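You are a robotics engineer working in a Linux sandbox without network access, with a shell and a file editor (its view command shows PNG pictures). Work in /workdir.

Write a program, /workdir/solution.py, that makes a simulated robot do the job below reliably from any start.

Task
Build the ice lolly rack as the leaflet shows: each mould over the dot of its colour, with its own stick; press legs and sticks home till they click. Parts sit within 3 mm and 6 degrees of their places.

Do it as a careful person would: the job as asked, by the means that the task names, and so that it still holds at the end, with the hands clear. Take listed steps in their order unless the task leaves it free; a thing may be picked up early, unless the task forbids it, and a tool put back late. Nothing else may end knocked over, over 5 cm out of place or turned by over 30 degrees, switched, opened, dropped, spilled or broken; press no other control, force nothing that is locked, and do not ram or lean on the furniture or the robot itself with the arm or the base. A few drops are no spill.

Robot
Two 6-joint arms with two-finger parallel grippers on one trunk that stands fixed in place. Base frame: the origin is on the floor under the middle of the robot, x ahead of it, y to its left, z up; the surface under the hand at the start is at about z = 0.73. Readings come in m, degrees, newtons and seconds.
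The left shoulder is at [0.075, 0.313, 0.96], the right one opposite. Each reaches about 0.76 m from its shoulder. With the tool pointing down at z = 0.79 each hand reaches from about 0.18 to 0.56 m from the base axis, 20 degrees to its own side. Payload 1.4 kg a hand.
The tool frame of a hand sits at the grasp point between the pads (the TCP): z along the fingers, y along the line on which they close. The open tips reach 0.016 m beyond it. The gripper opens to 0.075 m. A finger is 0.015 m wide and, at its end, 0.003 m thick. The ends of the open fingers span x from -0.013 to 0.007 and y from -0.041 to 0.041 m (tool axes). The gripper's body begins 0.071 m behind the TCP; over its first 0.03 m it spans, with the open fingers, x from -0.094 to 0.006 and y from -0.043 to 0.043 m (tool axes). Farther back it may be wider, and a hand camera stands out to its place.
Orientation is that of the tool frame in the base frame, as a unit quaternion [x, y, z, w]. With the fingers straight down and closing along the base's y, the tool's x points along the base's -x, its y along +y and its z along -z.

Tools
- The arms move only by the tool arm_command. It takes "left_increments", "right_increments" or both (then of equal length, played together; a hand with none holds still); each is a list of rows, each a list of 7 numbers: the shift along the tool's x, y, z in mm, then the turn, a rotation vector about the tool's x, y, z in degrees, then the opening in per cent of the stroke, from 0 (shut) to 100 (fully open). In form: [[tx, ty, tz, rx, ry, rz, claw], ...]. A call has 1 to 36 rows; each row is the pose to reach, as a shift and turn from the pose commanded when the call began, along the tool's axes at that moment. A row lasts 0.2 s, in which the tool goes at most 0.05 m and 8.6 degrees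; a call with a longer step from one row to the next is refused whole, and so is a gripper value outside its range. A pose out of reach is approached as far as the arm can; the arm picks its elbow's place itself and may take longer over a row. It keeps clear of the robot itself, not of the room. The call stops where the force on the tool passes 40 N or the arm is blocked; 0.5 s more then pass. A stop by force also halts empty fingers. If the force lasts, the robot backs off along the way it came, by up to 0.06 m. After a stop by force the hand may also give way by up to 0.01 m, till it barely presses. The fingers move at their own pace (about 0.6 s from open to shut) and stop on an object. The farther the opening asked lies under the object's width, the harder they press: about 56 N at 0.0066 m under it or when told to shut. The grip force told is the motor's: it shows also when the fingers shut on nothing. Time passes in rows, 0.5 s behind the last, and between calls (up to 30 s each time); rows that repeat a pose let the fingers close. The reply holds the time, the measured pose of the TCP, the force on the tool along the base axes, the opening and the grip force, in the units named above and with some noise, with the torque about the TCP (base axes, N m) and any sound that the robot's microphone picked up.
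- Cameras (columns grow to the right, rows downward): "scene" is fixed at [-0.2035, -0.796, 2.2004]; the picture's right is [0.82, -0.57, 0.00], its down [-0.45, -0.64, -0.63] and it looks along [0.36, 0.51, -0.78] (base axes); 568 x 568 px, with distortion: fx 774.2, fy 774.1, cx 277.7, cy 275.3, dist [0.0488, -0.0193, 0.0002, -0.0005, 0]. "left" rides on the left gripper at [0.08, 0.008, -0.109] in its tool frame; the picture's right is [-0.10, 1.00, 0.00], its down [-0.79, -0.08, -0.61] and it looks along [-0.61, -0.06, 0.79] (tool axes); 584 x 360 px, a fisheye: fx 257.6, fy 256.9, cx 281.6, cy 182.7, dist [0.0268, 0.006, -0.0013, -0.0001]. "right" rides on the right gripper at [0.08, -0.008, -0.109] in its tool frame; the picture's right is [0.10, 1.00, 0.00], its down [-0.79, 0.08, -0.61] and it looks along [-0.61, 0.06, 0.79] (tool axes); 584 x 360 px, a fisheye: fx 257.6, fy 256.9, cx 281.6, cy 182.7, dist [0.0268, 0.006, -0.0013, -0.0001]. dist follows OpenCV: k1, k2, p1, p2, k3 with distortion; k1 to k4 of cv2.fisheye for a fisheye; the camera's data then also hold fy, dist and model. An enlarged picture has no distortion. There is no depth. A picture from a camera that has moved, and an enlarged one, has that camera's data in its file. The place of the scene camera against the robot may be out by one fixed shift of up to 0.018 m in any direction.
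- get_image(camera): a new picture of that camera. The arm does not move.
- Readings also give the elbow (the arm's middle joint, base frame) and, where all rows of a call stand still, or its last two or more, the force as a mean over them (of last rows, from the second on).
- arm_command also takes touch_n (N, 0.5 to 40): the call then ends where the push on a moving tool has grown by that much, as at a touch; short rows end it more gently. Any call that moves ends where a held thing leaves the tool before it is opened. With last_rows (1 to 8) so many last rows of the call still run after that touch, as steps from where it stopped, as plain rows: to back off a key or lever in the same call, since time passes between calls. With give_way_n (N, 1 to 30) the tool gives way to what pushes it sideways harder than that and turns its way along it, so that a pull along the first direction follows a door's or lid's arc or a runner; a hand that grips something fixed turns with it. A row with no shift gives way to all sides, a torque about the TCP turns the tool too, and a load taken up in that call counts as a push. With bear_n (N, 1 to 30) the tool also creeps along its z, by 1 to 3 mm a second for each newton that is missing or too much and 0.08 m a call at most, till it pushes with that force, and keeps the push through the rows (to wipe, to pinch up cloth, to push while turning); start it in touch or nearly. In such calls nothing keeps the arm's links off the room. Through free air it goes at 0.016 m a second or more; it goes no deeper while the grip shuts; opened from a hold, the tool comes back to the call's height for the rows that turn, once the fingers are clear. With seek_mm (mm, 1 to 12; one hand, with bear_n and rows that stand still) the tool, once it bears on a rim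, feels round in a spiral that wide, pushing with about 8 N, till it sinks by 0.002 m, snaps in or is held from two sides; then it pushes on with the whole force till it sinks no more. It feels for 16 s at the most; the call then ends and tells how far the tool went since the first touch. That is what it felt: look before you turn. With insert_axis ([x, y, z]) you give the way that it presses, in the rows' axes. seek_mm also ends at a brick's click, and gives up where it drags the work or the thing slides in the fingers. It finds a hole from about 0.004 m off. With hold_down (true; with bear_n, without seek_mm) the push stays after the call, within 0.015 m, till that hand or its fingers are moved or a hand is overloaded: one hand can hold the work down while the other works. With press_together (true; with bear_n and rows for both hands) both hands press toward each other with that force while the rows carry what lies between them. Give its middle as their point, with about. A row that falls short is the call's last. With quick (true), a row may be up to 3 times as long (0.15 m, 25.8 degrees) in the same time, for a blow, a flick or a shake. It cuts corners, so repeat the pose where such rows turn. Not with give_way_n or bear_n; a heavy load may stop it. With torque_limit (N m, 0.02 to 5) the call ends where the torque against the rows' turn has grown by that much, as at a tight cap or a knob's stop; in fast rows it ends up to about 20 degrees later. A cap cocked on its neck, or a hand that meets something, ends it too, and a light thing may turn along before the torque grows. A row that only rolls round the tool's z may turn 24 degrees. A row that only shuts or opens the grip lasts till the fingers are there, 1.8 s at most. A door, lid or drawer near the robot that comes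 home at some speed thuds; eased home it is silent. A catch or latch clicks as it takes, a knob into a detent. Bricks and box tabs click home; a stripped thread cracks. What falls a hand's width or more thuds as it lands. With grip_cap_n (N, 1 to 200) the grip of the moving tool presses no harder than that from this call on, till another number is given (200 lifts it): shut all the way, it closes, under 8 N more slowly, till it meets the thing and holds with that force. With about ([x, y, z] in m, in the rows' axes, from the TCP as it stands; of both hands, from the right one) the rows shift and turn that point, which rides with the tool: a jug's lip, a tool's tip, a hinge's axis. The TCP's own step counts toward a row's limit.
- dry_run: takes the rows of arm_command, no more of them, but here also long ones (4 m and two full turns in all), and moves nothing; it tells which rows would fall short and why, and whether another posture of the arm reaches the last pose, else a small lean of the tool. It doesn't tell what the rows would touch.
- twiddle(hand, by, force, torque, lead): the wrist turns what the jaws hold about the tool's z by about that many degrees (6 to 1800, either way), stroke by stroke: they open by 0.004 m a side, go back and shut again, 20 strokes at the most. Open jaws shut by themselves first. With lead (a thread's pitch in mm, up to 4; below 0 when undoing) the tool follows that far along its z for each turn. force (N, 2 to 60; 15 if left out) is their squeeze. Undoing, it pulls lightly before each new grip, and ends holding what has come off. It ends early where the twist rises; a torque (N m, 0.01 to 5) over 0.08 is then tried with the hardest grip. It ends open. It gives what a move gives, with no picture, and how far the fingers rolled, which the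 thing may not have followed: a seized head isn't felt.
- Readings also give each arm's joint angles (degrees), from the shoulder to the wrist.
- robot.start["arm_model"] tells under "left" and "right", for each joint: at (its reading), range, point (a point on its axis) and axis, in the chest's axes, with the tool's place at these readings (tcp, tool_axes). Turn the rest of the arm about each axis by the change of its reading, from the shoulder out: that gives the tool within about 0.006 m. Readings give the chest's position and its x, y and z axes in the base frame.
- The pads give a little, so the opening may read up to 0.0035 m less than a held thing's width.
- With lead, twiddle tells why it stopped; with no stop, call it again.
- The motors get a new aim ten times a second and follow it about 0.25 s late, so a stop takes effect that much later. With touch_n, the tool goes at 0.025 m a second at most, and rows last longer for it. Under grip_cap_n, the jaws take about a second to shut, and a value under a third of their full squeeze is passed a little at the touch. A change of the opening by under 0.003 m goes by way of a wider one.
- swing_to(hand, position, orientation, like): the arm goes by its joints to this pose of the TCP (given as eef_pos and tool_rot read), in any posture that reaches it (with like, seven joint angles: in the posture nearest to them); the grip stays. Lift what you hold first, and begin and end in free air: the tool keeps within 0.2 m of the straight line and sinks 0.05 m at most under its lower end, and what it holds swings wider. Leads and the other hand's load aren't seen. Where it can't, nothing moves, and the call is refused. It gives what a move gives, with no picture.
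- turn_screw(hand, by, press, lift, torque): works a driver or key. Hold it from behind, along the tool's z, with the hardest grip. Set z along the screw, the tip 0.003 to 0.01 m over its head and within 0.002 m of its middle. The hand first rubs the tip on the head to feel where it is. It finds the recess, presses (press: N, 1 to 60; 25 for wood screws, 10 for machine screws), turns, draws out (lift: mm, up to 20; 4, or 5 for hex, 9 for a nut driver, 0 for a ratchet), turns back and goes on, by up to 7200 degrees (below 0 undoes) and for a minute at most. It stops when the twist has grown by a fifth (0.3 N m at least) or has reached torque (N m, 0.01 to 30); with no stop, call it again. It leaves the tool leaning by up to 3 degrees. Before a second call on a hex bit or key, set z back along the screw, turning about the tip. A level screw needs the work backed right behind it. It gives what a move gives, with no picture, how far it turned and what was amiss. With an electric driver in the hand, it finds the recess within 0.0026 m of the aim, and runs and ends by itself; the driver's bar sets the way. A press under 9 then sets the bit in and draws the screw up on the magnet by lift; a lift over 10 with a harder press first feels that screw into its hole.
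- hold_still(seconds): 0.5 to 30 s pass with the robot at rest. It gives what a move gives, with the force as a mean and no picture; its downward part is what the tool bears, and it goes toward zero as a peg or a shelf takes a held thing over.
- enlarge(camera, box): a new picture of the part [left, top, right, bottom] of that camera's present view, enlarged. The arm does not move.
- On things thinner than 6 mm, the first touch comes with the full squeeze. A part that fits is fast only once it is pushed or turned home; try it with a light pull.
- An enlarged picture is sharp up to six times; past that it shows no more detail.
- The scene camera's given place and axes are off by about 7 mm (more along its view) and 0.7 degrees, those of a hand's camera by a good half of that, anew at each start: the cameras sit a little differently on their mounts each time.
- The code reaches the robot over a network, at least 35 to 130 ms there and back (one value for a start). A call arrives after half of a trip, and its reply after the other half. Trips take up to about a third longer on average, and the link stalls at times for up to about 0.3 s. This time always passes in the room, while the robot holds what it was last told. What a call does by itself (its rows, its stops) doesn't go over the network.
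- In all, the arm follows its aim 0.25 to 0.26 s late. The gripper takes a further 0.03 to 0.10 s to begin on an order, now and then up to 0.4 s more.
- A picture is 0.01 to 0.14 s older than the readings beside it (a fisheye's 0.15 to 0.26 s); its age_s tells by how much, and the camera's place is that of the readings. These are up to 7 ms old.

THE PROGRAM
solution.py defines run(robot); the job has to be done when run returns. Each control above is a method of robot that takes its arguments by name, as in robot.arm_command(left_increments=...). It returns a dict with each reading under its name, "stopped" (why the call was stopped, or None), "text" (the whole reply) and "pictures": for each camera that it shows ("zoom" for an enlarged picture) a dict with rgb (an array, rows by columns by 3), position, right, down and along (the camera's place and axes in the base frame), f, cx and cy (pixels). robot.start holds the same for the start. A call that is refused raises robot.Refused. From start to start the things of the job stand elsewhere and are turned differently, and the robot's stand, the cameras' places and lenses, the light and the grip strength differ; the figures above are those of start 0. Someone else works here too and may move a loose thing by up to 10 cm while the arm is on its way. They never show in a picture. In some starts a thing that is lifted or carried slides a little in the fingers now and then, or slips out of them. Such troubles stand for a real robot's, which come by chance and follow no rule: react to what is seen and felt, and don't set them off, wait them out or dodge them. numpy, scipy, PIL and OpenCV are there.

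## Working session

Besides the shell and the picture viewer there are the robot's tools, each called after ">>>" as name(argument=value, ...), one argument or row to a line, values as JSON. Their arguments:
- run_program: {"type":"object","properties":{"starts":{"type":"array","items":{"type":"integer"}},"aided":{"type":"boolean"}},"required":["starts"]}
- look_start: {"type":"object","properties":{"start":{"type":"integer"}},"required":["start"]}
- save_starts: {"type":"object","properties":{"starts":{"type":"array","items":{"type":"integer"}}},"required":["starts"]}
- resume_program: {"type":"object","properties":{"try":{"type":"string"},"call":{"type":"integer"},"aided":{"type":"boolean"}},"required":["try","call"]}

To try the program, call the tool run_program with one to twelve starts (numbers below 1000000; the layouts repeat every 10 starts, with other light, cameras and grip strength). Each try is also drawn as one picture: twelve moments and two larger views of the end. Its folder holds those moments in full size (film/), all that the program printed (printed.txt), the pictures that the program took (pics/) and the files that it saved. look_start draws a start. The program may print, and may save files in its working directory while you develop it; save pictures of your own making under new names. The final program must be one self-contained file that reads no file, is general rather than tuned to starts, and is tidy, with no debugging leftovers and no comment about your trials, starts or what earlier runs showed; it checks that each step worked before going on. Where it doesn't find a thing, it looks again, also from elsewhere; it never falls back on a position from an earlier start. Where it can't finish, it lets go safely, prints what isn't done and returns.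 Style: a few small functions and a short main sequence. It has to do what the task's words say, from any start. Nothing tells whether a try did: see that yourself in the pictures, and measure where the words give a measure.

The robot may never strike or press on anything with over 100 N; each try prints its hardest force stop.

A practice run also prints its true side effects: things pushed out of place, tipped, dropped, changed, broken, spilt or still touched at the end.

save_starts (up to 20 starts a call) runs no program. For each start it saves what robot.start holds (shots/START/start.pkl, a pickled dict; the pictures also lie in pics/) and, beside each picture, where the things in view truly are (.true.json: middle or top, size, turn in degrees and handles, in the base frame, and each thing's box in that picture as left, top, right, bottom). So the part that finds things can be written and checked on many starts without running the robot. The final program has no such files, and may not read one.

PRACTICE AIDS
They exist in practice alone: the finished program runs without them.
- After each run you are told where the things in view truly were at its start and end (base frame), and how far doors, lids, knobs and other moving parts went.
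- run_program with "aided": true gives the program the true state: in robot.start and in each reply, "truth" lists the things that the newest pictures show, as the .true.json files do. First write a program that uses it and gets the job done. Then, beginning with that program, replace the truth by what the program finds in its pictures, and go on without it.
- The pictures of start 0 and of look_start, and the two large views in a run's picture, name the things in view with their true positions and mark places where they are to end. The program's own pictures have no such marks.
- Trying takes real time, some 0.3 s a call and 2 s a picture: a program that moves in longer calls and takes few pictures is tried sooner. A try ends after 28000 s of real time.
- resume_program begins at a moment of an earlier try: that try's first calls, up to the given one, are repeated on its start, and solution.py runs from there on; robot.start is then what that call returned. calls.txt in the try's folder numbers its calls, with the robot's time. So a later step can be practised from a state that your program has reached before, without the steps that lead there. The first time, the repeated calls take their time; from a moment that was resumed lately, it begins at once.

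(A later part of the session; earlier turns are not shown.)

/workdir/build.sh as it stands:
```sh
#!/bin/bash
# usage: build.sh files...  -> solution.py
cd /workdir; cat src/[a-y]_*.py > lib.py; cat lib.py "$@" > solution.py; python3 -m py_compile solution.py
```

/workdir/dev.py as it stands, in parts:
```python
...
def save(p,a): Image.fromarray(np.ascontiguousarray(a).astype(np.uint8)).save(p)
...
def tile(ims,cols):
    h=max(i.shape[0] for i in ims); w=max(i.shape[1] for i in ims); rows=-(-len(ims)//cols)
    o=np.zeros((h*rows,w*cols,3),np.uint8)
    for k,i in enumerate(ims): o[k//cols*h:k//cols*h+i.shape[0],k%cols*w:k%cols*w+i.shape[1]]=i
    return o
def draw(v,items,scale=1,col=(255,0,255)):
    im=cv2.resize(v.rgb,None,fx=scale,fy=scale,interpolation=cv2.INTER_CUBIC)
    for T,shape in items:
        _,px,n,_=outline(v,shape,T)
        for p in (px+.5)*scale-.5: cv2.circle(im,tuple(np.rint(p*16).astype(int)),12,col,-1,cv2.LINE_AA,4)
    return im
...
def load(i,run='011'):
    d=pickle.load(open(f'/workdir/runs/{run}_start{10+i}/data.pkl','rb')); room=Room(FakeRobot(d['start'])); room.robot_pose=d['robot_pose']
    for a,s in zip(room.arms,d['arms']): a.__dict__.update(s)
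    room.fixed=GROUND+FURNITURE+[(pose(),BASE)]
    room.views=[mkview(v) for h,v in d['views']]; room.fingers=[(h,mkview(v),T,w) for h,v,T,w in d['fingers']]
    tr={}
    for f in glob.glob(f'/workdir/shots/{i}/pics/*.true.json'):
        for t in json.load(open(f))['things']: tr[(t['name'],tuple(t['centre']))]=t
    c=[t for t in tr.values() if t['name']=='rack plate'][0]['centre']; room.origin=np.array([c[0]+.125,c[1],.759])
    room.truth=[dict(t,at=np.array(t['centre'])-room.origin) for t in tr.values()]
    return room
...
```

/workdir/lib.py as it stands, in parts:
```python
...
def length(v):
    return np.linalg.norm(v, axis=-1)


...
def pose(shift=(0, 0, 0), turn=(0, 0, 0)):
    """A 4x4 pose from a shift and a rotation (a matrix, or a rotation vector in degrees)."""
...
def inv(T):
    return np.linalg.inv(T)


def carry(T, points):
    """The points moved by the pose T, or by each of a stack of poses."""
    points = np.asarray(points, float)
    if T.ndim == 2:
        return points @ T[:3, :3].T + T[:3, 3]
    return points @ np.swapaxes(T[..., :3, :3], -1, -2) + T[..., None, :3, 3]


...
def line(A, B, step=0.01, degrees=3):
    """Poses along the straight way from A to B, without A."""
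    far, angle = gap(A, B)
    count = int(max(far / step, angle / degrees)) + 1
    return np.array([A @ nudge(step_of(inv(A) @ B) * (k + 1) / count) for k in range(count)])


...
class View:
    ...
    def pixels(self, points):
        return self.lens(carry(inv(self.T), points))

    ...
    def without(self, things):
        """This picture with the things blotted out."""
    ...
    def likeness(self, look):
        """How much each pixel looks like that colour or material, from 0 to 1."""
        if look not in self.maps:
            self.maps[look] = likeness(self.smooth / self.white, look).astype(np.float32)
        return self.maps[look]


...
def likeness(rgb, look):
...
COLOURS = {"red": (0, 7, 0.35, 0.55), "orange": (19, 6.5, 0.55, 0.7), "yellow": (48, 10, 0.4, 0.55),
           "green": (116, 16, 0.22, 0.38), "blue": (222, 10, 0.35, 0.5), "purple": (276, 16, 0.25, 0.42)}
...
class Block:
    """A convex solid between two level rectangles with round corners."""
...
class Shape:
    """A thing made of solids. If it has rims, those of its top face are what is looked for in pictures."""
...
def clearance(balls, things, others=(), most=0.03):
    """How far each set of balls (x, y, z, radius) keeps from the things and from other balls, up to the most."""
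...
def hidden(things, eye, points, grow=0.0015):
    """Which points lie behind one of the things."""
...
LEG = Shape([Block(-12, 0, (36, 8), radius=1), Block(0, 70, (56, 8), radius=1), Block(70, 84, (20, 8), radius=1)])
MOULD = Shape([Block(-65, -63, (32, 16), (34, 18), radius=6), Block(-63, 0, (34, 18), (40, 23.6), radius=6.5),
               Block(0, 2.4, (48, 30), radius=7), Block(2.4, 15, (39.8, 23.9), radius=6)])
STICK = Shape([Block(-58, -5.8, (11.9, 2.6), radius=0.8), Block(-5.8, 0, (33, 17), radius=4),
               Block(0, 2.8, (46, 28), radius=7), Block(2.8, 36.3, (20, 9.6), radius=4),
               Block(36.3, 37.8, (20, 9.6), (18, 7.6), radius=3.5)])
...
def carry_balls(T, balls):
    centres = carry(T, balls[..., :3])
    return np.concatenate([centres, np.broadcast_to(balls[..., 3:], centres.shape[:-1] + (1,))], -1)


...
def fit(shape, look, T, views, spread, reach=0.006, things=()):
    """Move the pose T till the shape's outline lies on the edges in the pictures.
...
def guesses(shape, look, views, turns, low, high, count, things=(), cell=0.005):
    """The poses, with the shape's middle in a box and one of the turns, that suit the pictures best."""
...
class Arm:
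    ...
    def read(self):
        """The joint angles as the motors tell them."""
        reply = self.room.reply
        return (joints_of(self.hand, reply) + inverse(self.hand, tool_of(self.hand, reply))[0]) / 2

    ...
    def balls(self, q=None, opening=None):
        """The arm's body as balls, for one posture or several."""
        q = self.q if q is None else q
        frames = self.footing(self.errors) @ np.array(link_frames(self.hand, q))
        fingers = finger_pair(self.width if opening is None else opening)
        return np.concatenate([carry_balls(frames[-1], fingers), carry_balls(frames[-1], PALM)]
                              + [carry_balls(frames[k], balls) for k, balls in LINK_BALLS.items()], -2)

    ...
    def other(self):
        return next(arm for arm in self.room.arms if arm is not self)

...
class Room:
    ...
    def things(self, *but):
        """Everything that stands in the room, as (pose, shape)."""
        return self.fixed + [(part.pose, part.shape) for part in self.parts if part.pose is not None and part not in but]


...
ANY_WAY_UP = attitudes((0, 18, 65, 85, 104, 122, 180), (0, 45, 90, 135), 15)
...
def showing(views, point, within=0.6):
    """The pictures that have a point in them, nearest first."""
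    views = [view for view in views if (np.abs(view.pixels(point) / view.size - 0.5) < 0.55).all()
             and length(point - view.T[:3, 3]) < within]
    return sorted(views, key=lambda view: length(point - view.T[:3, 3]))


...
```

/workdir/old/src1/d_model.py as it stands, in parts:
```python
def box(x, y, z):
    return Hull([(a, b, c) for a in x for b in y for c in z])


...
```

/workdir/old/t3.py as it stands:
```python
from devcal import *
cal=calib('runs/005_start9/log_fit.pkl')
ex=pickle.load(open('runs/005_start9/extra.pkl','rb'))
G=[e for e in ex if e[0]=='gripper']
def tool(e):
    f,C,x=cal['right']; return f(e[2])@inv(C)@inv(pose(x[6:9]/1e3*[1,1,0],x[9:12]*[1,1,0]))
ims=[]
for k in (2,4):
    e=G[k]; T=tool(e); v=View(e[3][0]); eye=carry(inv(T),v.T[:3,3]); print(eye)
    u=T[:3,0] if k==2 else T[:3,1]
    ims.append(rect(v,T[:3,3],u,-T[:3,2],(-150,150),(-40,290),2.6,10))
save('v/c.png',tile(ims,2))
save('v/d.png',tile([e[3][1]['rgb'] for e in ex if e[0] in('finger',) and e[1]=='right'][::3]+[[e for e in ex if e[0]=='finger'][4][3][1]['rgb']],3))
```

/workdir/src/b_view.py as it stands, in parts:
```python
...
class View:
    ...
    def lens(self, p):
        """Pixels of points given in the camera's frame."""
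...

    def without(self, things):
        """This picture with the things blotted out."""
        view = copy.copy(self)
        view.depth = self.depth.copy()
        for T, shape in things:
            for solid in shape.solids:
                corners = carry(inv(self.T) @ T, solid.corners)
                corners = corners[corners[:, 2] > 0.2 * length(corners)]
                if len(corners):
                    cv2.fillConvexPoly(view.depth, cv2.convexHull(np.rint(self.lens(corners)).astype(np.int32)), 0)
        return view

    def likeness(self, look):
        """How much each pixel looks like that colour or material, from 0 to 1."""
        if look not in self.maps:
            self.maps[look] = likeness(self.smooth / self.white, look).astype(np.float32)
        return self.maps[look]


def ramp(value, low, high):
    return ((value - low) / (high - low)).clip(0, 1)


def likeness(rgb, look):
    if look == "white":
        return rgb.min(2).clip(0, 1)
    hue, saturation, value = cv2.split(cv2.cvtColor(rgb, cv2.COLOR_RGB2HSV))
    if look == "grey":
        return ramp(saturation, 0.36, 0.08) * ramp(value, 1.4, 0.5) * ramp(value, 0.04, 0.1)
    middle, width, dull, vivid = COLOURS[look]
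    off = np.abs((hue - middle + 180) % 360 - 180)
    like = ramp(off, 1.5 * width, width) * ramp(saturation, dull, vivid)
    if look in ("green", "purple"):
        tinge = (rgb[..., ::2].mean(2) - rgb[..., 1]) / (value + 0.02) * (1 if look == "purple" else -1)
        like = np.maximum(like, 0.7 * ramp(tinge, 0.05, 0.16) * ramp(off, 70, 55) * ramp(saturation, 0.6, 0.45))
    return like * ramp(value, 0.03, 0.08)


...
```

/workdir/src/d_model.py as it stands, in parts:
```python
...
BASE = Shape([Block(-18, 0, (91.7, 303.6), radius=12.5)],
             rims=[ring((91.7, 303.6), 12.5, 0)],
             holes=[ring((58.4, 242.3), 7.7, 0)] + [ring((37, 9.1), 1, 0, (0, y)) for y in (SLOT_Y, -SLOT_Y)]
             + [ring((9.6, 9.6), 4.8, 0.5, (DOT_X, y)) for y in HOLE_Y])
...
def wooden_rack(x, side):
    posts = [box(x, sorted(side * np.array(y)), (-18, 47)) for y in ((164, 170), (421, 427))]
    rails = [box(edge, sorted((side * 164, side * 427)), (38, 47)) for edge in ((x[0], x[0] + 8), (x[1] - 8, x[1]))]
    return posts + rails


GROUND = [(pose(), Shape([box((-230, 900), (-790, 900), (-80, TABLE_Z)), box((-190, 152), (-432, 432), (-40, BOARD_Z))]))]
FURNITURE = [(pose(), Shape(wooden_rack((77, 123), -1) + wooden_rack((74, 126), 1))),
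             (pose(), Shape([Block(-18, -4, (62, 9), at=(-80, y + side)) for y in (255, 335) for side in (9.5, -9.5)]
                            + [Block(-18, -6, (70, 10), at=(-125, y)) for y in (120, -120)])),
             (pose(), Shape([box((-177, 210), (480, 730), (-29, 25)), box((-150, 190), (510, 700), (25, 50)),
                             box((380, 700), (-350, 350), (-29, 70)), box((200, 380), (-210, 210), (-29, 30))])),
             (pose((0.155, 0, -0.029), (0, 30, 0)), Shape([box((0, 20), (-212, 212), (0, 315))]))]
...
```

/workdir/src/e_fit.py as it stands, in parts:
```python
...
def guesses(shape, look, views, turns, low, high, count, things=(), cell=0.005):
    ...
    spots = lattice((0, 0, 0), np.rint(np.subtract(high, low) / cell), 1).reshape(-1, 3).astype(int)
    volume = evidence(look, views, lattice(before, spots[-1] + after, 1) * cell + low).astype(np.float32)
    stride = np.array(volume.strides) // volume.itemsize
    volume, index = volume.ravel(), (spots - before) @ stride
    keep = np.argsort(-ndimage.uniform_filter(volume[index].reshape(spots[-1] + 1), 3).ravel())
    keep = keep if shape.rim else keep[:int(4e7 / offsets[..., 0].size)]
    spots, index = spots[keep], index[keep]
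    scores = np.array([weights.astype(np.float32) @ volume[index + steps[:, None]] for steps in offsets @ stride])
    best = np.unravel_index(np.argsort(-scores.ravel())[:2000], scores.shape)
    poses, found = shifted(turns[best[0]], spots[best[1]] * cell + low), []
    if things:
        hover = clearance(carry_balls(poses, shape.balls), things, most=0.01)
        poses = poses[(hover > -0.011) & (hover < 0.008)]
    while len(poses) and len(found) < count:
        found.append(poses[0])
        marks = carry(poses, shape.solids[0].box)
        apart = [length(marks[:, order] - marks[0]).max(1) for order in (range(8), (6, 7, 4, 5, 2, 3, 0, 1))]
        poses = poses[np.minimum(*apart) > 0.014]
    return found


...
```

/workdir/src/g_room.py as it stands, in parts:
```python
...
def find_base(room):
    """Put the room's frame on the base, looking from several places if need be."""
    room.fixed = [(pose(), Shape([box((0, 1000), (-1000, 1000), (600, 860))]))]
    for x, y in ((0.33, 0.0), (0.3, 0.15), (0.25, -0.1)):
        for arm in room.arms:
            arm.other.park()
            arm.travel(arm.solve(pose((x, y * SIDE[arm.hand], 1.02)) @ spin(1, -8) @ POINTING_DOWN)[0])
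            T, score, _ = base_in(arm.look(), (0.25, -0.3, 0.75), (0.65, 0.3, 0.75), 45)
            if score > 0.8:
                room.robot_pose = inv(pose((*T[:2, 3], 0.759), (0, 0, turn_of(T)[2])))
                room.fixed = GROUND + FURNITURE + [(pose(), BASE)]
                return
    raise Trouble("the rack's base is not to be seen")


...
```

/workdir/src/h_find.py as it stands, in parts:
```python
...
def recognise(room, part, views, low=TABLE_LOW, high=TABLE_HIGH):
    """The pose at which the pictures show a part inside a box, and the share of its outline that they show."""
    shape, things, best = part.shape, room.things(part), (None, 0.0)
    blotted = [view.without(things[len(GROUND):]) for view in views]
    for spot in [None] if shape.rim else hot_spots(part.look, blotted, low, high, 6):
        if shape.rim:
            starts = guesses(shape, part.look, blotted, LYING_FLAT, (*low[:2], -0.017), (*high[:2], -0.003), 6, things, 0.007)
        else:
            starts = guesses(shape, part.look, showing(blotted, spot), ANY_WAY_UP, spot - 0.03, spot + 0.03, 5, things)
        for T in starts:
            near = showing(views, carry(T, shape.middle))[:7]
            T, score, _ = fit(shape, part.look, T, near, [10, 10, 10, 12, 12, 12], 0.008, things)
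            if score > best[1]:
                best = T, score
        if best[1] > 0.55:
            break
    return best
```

View /workdir/v/a.png

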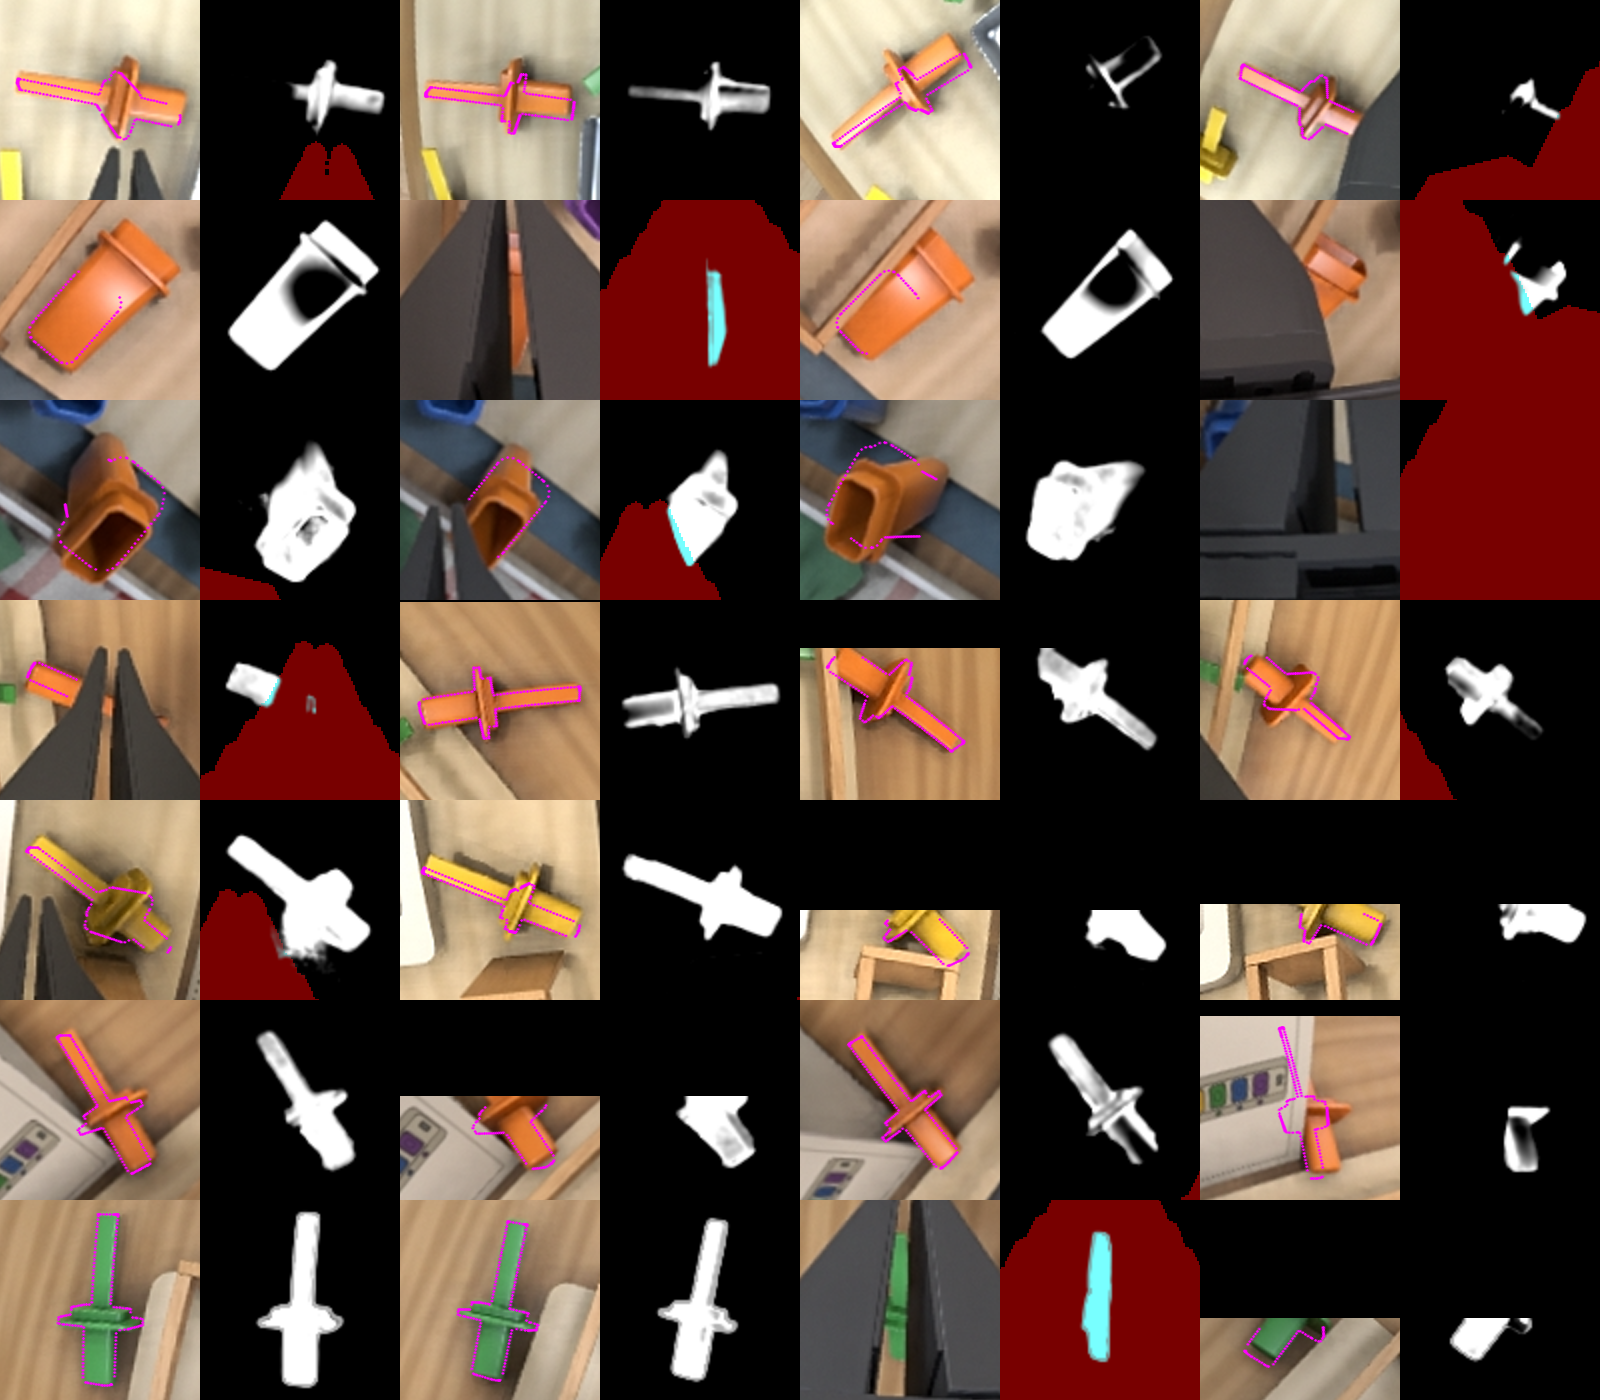

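```bash
cd /workdir && cat > t16.py <<'E'
from dev import *
ORDER=[(n,s,c) for n,s in (('mould',MOULD),('stick',STICK)) for c in COLOURS]
S={c:[] for c in list(COLOURS)+['bg']}
def sil(v,T,s):
    m=np.zeros(v.rgb.shape[:2],np.uint8)
    for b in s.solids: cv2.fillConvexPoly(m,cv2.convexHull(np.rint(v.pixels(carry(T,b.corners))).astype(np.int32)),1)
    return m
for i in range(10):
    room=load(i); F=pickle.load(open(f'v/found{i}.pkl','rb')); things=room.fixed+[(F[k],ORDER[k][1]) for k in range(12)]
    for v in room.views:
        hsv=cv2.cvtColor(v.smooth/v.white,cv2.COLOR_RGB2HSV); anym=np.zeros(v.rgb.shape[:2],np.uint8); near=anym.copy(); own=[]
        for k,(n,s,c) in enumerate(ORDER):
            p=carry(F[k],s.middle)
            if not showing([v],p,.6): continue
            T,sc,_=fit(s,c,F[k],[v],[3,3,3,3,3,3],.005) ; m=sil(v,T,s); anym|=cv2.dilate(m,np.ones((9,9)))
            if length(p-v.T[:3,3])<.4 and not hidden(things[:k+len(room.fixed)]+things[k+1+len(room.fixed):],v.T[:3,3],carry(T,s.balls[::5,:3])+(0,0,.002),0).mean()>.1:
                near|=cv2.dilate(m,np.ones((35,35))); S[c].append(hsv[(cv2.erode(m,np.ones((4,4)))>0)&(v.depth>1)])
        S['bg'].append(hsv[(near>0)&(anym==0)&(v.depth>1)])
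S={k:np.vstack(x) for k,x in S.items()}; pickle.dump(S,open('v/hsv.pkl','wb'))
E
python3 t16.py; cat > t17.py <<'E'
from dev import *
S=pickle.load(open('v/hsv.pkl','rb')); ims=[]
for lo,hi in ((0,.35),(.35,.6),(.6,.9),(.9,3)):
    im=np.zeros((200,480,3))
    for c,col in (('bg',(.4,.5,.9)),('red',(1,0,0)),('orange',(.2,1,0)),('yellow',(.8,.8,0)),('purple',(1,0,1))):
        a=S[c]; a=a[(a[:,2]>lo)&(a[:,2]<=hi)]; H=np.histogram2d(1-a[:,1],(a[:,0]+90)%360-90,(100,160),((0,1),(-90,70)))[0]; H=np.log1p(H/len(S[c])*4e4)/5
        im+=cv2.resize(H,(480,200),interpolation=0)[...,None]*col
    im=(im.clip(0,1)*255).astype(np.uint8); im=cv2.resize(im,None,fx=2,fy=2,interpolation=0)
    for h in range(-90,70,10): cv2.line(im,((h+90)*6,0),((h+90)*6,400),(70,70,70)); cv2.putText(im,str(h),((h+90)*6,10),0,.4,(255,255,255))
    for s in range(1,10): cv2.line(im,(0,400-s*40),(960,400-s*40),(70,70,70)); cv2.putText(im,str(s/10),(0,400-s*40),0,.4,(255,255,255))
    cv2.putText(im,f'v {lo}-{hi}',(60,40),0,.7,(255,255,255)); ims.append(im)
save('v/a.png',tile(ims,2))
E
python3 t17.py
```

```text
(no output)
```

View /workdir/v/a.png

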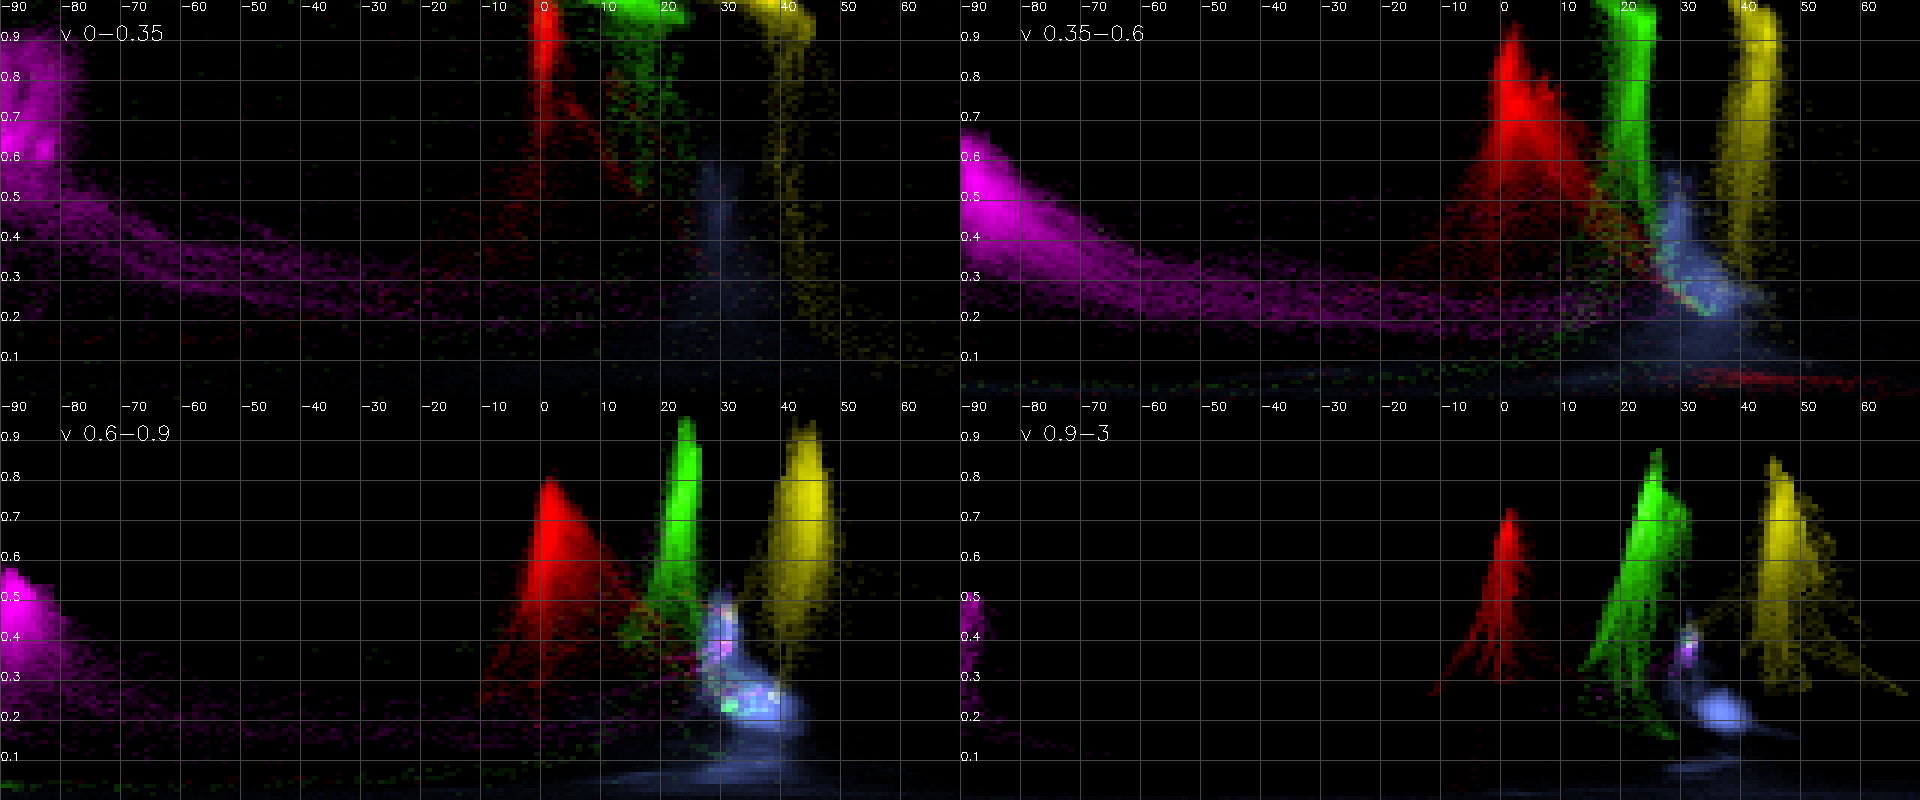

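```bash
cd /workdir && python3 - <<'E'
s=open('src/b_view.py').read()
i=s.index("    middle, width, dull, vivid = COLOURS[look]")
s=s[:i]+'''    dull, lowest, highest = COLOURS[look]
    hue = (hue - lowest[0] + 180) % 360 + lowest[0] - 180
    low, high = (np.interp(saturation, (0.3, 0.52, 0.7, 1), bound) for bound in (lowest, highest))
    return ramp(np.minimum(hue - low, high - hue), -2, 1) * ramp(saturation, 0.7 * dull, 1.2 * dull) * ramp(value, 0.03, 0.08)


# The least saturation of each colour, and its lowest and highest hue at the saturations 0.3, 0.52, 0.7 and 1.
COLOURS = {"red": (0.3, (-14, -12, -10, -8), (8, 13, 12, 6)), "orange": (0.28, (14, 16, 15, 9), (24, 24, 32, 29)),
           "yellow": (0.36, (44, 37, 35, 33), (62, 60, 58, 55)), "green": (0.2, (62, 66, 80, 90), (150, 150, 150, 150)),
           "blue": (0.3, (216, 213, 212, 212), (250, 242, 242, 242)), "purple": (0.17, (256, 254, 254, 254), (345, 310, 300, 300))}
'''
open('src/b_view.py','w').write(s)
E
./build.sh exp/none.py
export OMP_NUM_THREADS=1 OPENBLAS_NUM_THREADS=1; (python3 t3.py 0 1 2 3 4 > v/o1 2>&1 & python3 t3.py 5 6 7 8 9 > v/o2 2>&1; wait); cat v/o1 v/o2
```

```text
0 16s 
1 17s 
2 16s 
3 28s !!or-mo 0.52 [ 5 19 22] 94 tilt85
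4 23s !!or-mo 0.48 [ 2 -1  6] 155 tilt18 | !!gr-st 0.74 [ 1 -1 -7] -0 tilt104
5 25s gr-st 0.53 [ 1  0 -4] 3 tilt104 | !!gr-le 0.58 [-123 -311   -7] 21 tilt0
6 17s !!bl-mo 0.67 [2 0 2] 10 tilt85 | or-st 0.57 [0 0 1] -5 tilt104
7 19s pu-mo 0.58 [ 0  0 -1] 2 tilt0 | or-st 0.60 [-1  1  0] 1 tilt104
8 17s !!or-mo 0.73 [-2  3 11] 17 tilt85
9 28s bl-mo 0.60 [-1 -2 -1] 6 tilt0 | !!or-st 0.46 [ 4  7 -7] 4 tilt84
```

```bash
cd /workdir && cat > t18.py <<'E'
from dev import *
ims=[]
for i,look,shape,at in ((3,'orange',MOULD,(48,373,-5)),(4,'orange',MOULD,(-5,451,17)),(8,'orange',MOULD,(235,458,-16)),(9,'orange',STICK,(185,-350,-16)),(6,'blue',MOULD,(204,249,-16)),(5,'grey',LEG,(-80,335,32))):
    room=load(i); p=np.array(at)/1e3; V=showing(room.views,p); R=[]
    for T in guesses(shape,look,V,ANY_WAY_UP,p-.01,p+.01,6):
        T1,s,_=fit(shape,look,T,V[:7],[10,10,10,12,12,12],.008,room.things()); R.append((s,T1))
        print(i,'%.2f'%s,(carry(T1,shape.middle)-p)*1e3,round(np.degrees(np.arccos(T[2,2]))),round(np.degrees(np.arccos(T1[2,2]))),'hover',clearance(carry_balls(T[None],shape.balls),room.things())*1e3,clearance(carry_balls(T1[None],shape.balls),room.things())*1e3)
    T=max(R,key=lambda r:r[0])[1]
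    for v in V[:4]:
        px=np.rint(v.pixels(p)).astype(int); r=50; w=v.without(room.fixed[1:])
        im=draw(v,[(T,shape)],2); lk=cv2.resize(np.repeat((v.likeness(look)*255)[...,None],3,2),None,fx=2,fy=2); lk[cv2.resize(w.depth,None,fx=2,fy=2)<.3,0]=120
        for x in (im,lk):
            x=np.pad(x,((200,200),(200,200),(0,0))); ims.append(x[200+2*(px[1]-r):200+2*(px[1]+r),200+2*(px[0]-r):200+2*(px[0]+r)])
save('v/a.png',tile(ims,8))
E
python3 t18.py
```

```text
3 0.47 [-0.26  9.02 -8.95] 18 17 hover [-18.38] [-25.36]
3 0.66 [-4.31 -2.99 -5.71] 104 101 hover [-10.99] [-11.38]
3 0.86 [ 0.86 -1.04 -0.76] 85 84 hover [5.77] [-0.62]
3 0.43 [ 3.17  8.63 -8.12] 18 14 hover [-18.99] [-25.24]
3 0.46 [ 2.13  7.5  -9.4 ] 18 18 hover [-25.41] [-25.37]
3 0.84 [ 1.49 -1.43  1.03] 65 77 hover [-6.16] [-3.67]
4 0.79 [ 1.05 -0.32  0.56] 18 17 hover [-4.24] [0.04]
4 0.48 [-0.48  0.94 -2.06] 0 6 hover [-4.] [1.28]
4 0.79 [ 1.04 -0.33  0.56] 0 17 hover [5.12] [-0.03]
4 0.47 [-1.81  1.31 13.49] 180 179 hover [5.] [4.46]
4 0.79 [ 1.06 -0.33  0.53] 18 17 hover [3.] [0.02]
4 0.66 [ 0.88 -0.02  2.05] 0 17 hover [-0.77] [1.37]
8 0.51 [ 1.4  -4.42  7.25] 104 116 hover [-10.99] [-15.31]
8 0.85 [ 1.8   3.76 -2.2 ] 85 86 hover [0.77] [-1.77]
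8 0.81 [ 1.52  3.71 -0.24] 104 90 hover [1.73] [-1.45]
8 0.48 [ 1.03 -4.48  8.5 ] 122 117 hover [-15.07] [-14.77]
8 0.42 [-3.53 -3.48  9.5 ] 85 83 hover [-3.2] [1.26]
8 0.49 [-6.64  3.68  0.67] 180 173 hover [-22.] [-25.39]
9 0.24 [-2.83  8.89 -1.51] 122 125 hover [-8.8] [-21.37]
9 0.61 [1.72 2.56 2.11] 65 81 hover [0.95] [-2.]
9 0.15 [ 7.7  -9.34  6.07] 122 124 hover [-14.81] [-14.66]
9 0.42 [ 1.86  3.9  -1.88] 85 87 hover [0.97] [-12.69]
9 0.45 [1.72 2.67 0.6 ] 85 88 hover [-9.03] [-10.33]
9 0.15 [2.93 6.3  5.52] 122 129 hover [-14.81] [-18.29]
6 0.66 [2.46 0.18 2.  ] 122 96 hover [-8.33] [-1.82]
6 0.67 [2.25 0.21 1.71] 104 95 hover [1.73] [-1.15]
6 0.34 [ 1.18 -0.31 12.2 ] 122 121 hover [-15.19] [-13.34]
6 0.25 [10.57 -0.2   4.3 ] 65 65 hover [-1.16] [-7.64]
6 0.47 [ 3.14 -1.14 13.71] 122 115 hover [-8.33] [-1.19]
6 0.67 [2.15 0.22 1.54] 85 94 hover [5.77] [-0.84]
5 0.51 [-1.31  0.69 -1.68] 180 180 hover [1.] [0.15]
5 0.15 [-4.47 10.26  6.48] 65 69 hover [18.34] [19.31]
5 0.15 [ 6.52 -6.67  8.19] 18 23 hover [-2.17] [-1.89]
5 0.15 [10.78  4.36  8.53] 180 178 hover [-4.24] [-3.19]
5 0.16 [13.08  4.83 -1.5 ] 122 124 hover [-0.43] [-3.07]
5 0.63 [-1.18  0.88 -0.65] 0 1 hover [1.] [-0.53]
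```

View /workdir/v/a.png

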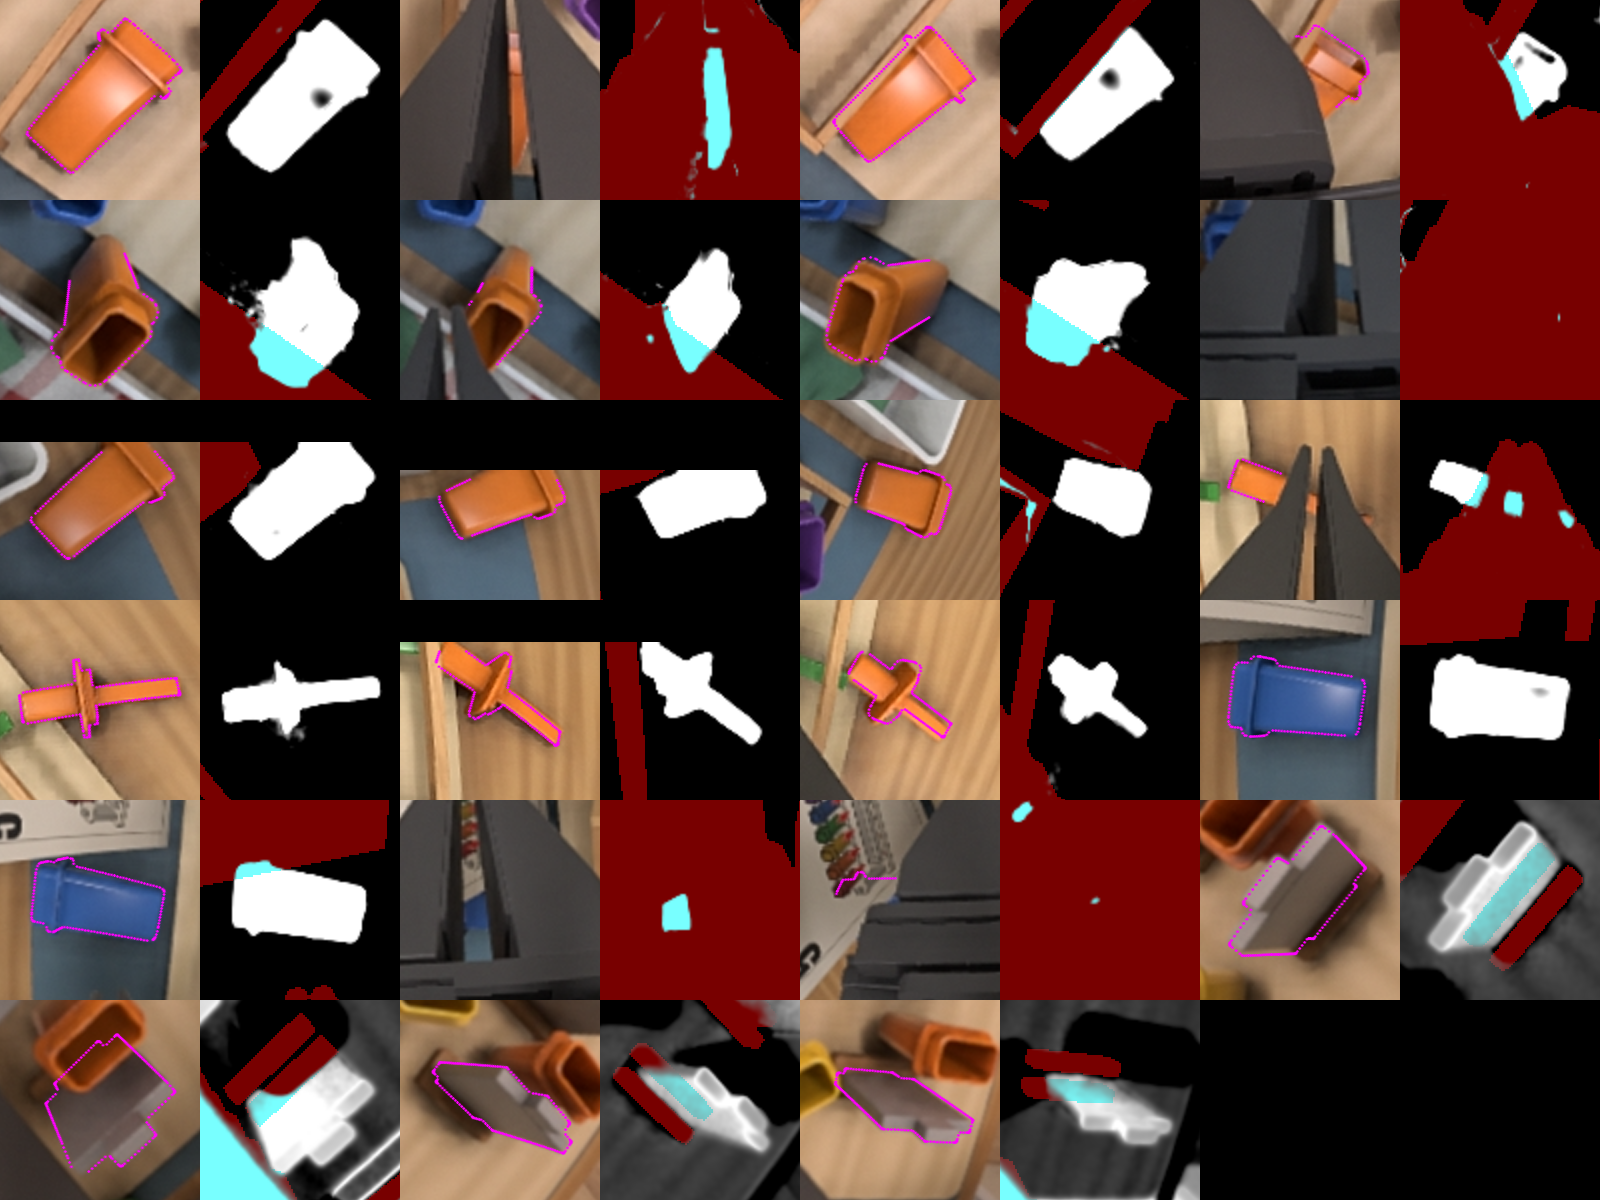

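```bash
cd /workdir && python3 - <<'E'
s=open('src/b_view.py').read()
i=s.index("    def without"); j=s.index("    def likeness(self")
s=s[:i]+'''    def without(self, things, but=None):
        """This picture with the things blotted out, but for pixels with a certain look."""
        view, mask = copy.copy(self), np.zeros(self.depth.shape, np.uint8)
        for T, shape in things:
            for solid in shape.solids:
                corners = carry(inv(self.T) @ T, solid.corners)
                corners = corners[corners[:, 2] > 0.2 * length(corners)]
                if len(corners):
                    cv2.fillConvexPoly(mask, cv2.convexHull(np.rint(self.lens(corners)).astype(np.int32)), 1)
        view.depth = np.where(mask & (self.likeness(but) < 0.4 if but else 1), 0, self.depth)
        return view

'''+s[j:]
open('src/b_view.py','w').write(s)
s=open('src/h_find.py').read()
s=s.replace('''    blotted = [view.without(things[len(GROUND):]) for view in views]
''','''    alike = [(other.pose, other.shape) for other in room.parts if other is not part and other.pose is not None
             and (other.look == part.look or part.look not in COLOURS)] + ([] if part.look in COLOURS else PALE_THINGS)
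    blotted = [view.without(alike).without(things[len(GROUND):], part.look) for view in views]
''').replace("spot + 0.03, 5, things","spot + 0.03, 9, things").replace('''            if score > best[1]:
''','''            score *= ramp(abs(clearance(carry_balls(T[None], shape.balls), things)[0]), 0.02, 0.006)
            if score > best[1]:
''').replace("if best[1] > 0.55:","if best[1] > 0.62:")
open('src/h_find.py','w').write(s)
s=open('src/d_model.py').read()
i=s.index("FURNITURE = "); j=s.index("STAND = ")
s=s[:i]+'''WOODWORK = [(pose(), Shape(wooden_rack((77, 123), -1) + wooden_rack((74, 126), 1)
                           + [Block(-18, -4, (62, 9), at=(-80, y + side)) for y in (255, 335) for side in (9.5, -9.5)]
                           + [Block(-18, -6, (70, 10), at=(-125, y)) for y in (120, -120)]))]
BASKETS = Shape([box((-177, 210), (480, 730), (-29, 25)), box((-150, 190), (510, 700), (25, 50)),
                 box((380, 700), (-350, 350), (-29, 70)), box((200, 380), (-210, 210), (-29, 30))])
LEAFLET = (pose((0.155, 0, -0.029), (0, 30, 0)), Shape([box((0, 20), (-212, 212), (0, 315))]))
PALE_THINGS = [(pose(), BASKETS), LEAFLET, (pose(), BASE)]
'''+s[j:]
open('src/d_model.py','w').write(s)
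s=open('src/g_room.py').read()
s=s.replace("GROUND + FURNITURE + [(pose(), BASE)]","GROUND + WOODWORK + PALE_THINGS"); open('src/g_room.py','w').write(s)
s=open('dev.py').read()
s=s.replace("GROUND+FURNITURE+[(pose(),BASE)]","GROUND+WOODWORK+PALE_THINGS"); open('dev.py','w').write(s)
s=open('src/e_fit.py').read()
s=s.replace("(hover > -0.011) & (hover < 0.008)","(hover > -0.0085) & (hover < 0.008)").replace("np.minimum(*apart) > 0.014","np.minimum(*apart) > 0.018").replace("[:2000], scores.shape","[:4000], scores.shape")
open('src/e_fit.py','w').write(s)
E
./build.sh exp/none.py
export OMP_NUM_THREADS=1 OPENBLAS_NUM_THREADS=1; (python3 t3.py 0 1 2 3 4 > v/o1 2>&1 & python3 t3.py 5 6 7 8 9 > v/o2 2>&1; wait); cat v/o1 v/o2
```

```text
0 25s 
1 27s 
2 24s 
3 30s !!or-mo 0.84 [ 1 -1  1] -8 tilt85
4 48s !!gr-st 0.58 [ 1 -1 -7] -0 tilt104
5 43s !!gr-le 0.47 [-2  0 -8] 176 tilt0
6 39s !!bl-mo 0.67 [2 0 2] 10 tilt85 | gr-st 0.39 [ 1  3 -3] 2 tilt104
7 46s or-st 0.60 [-1  1  0] 1 tilt104
8 38s !!or-mo 0.74 [0 4 4] 10 tilt85 | !!bl-st 0.37 [-2 14  6] -19 tilt104
9 55s bl-mo 0.60 [ 0 -2 -1] 5 tilt0 | ye-st 0.34 [ 0 -3  4] 1 tilt104
```

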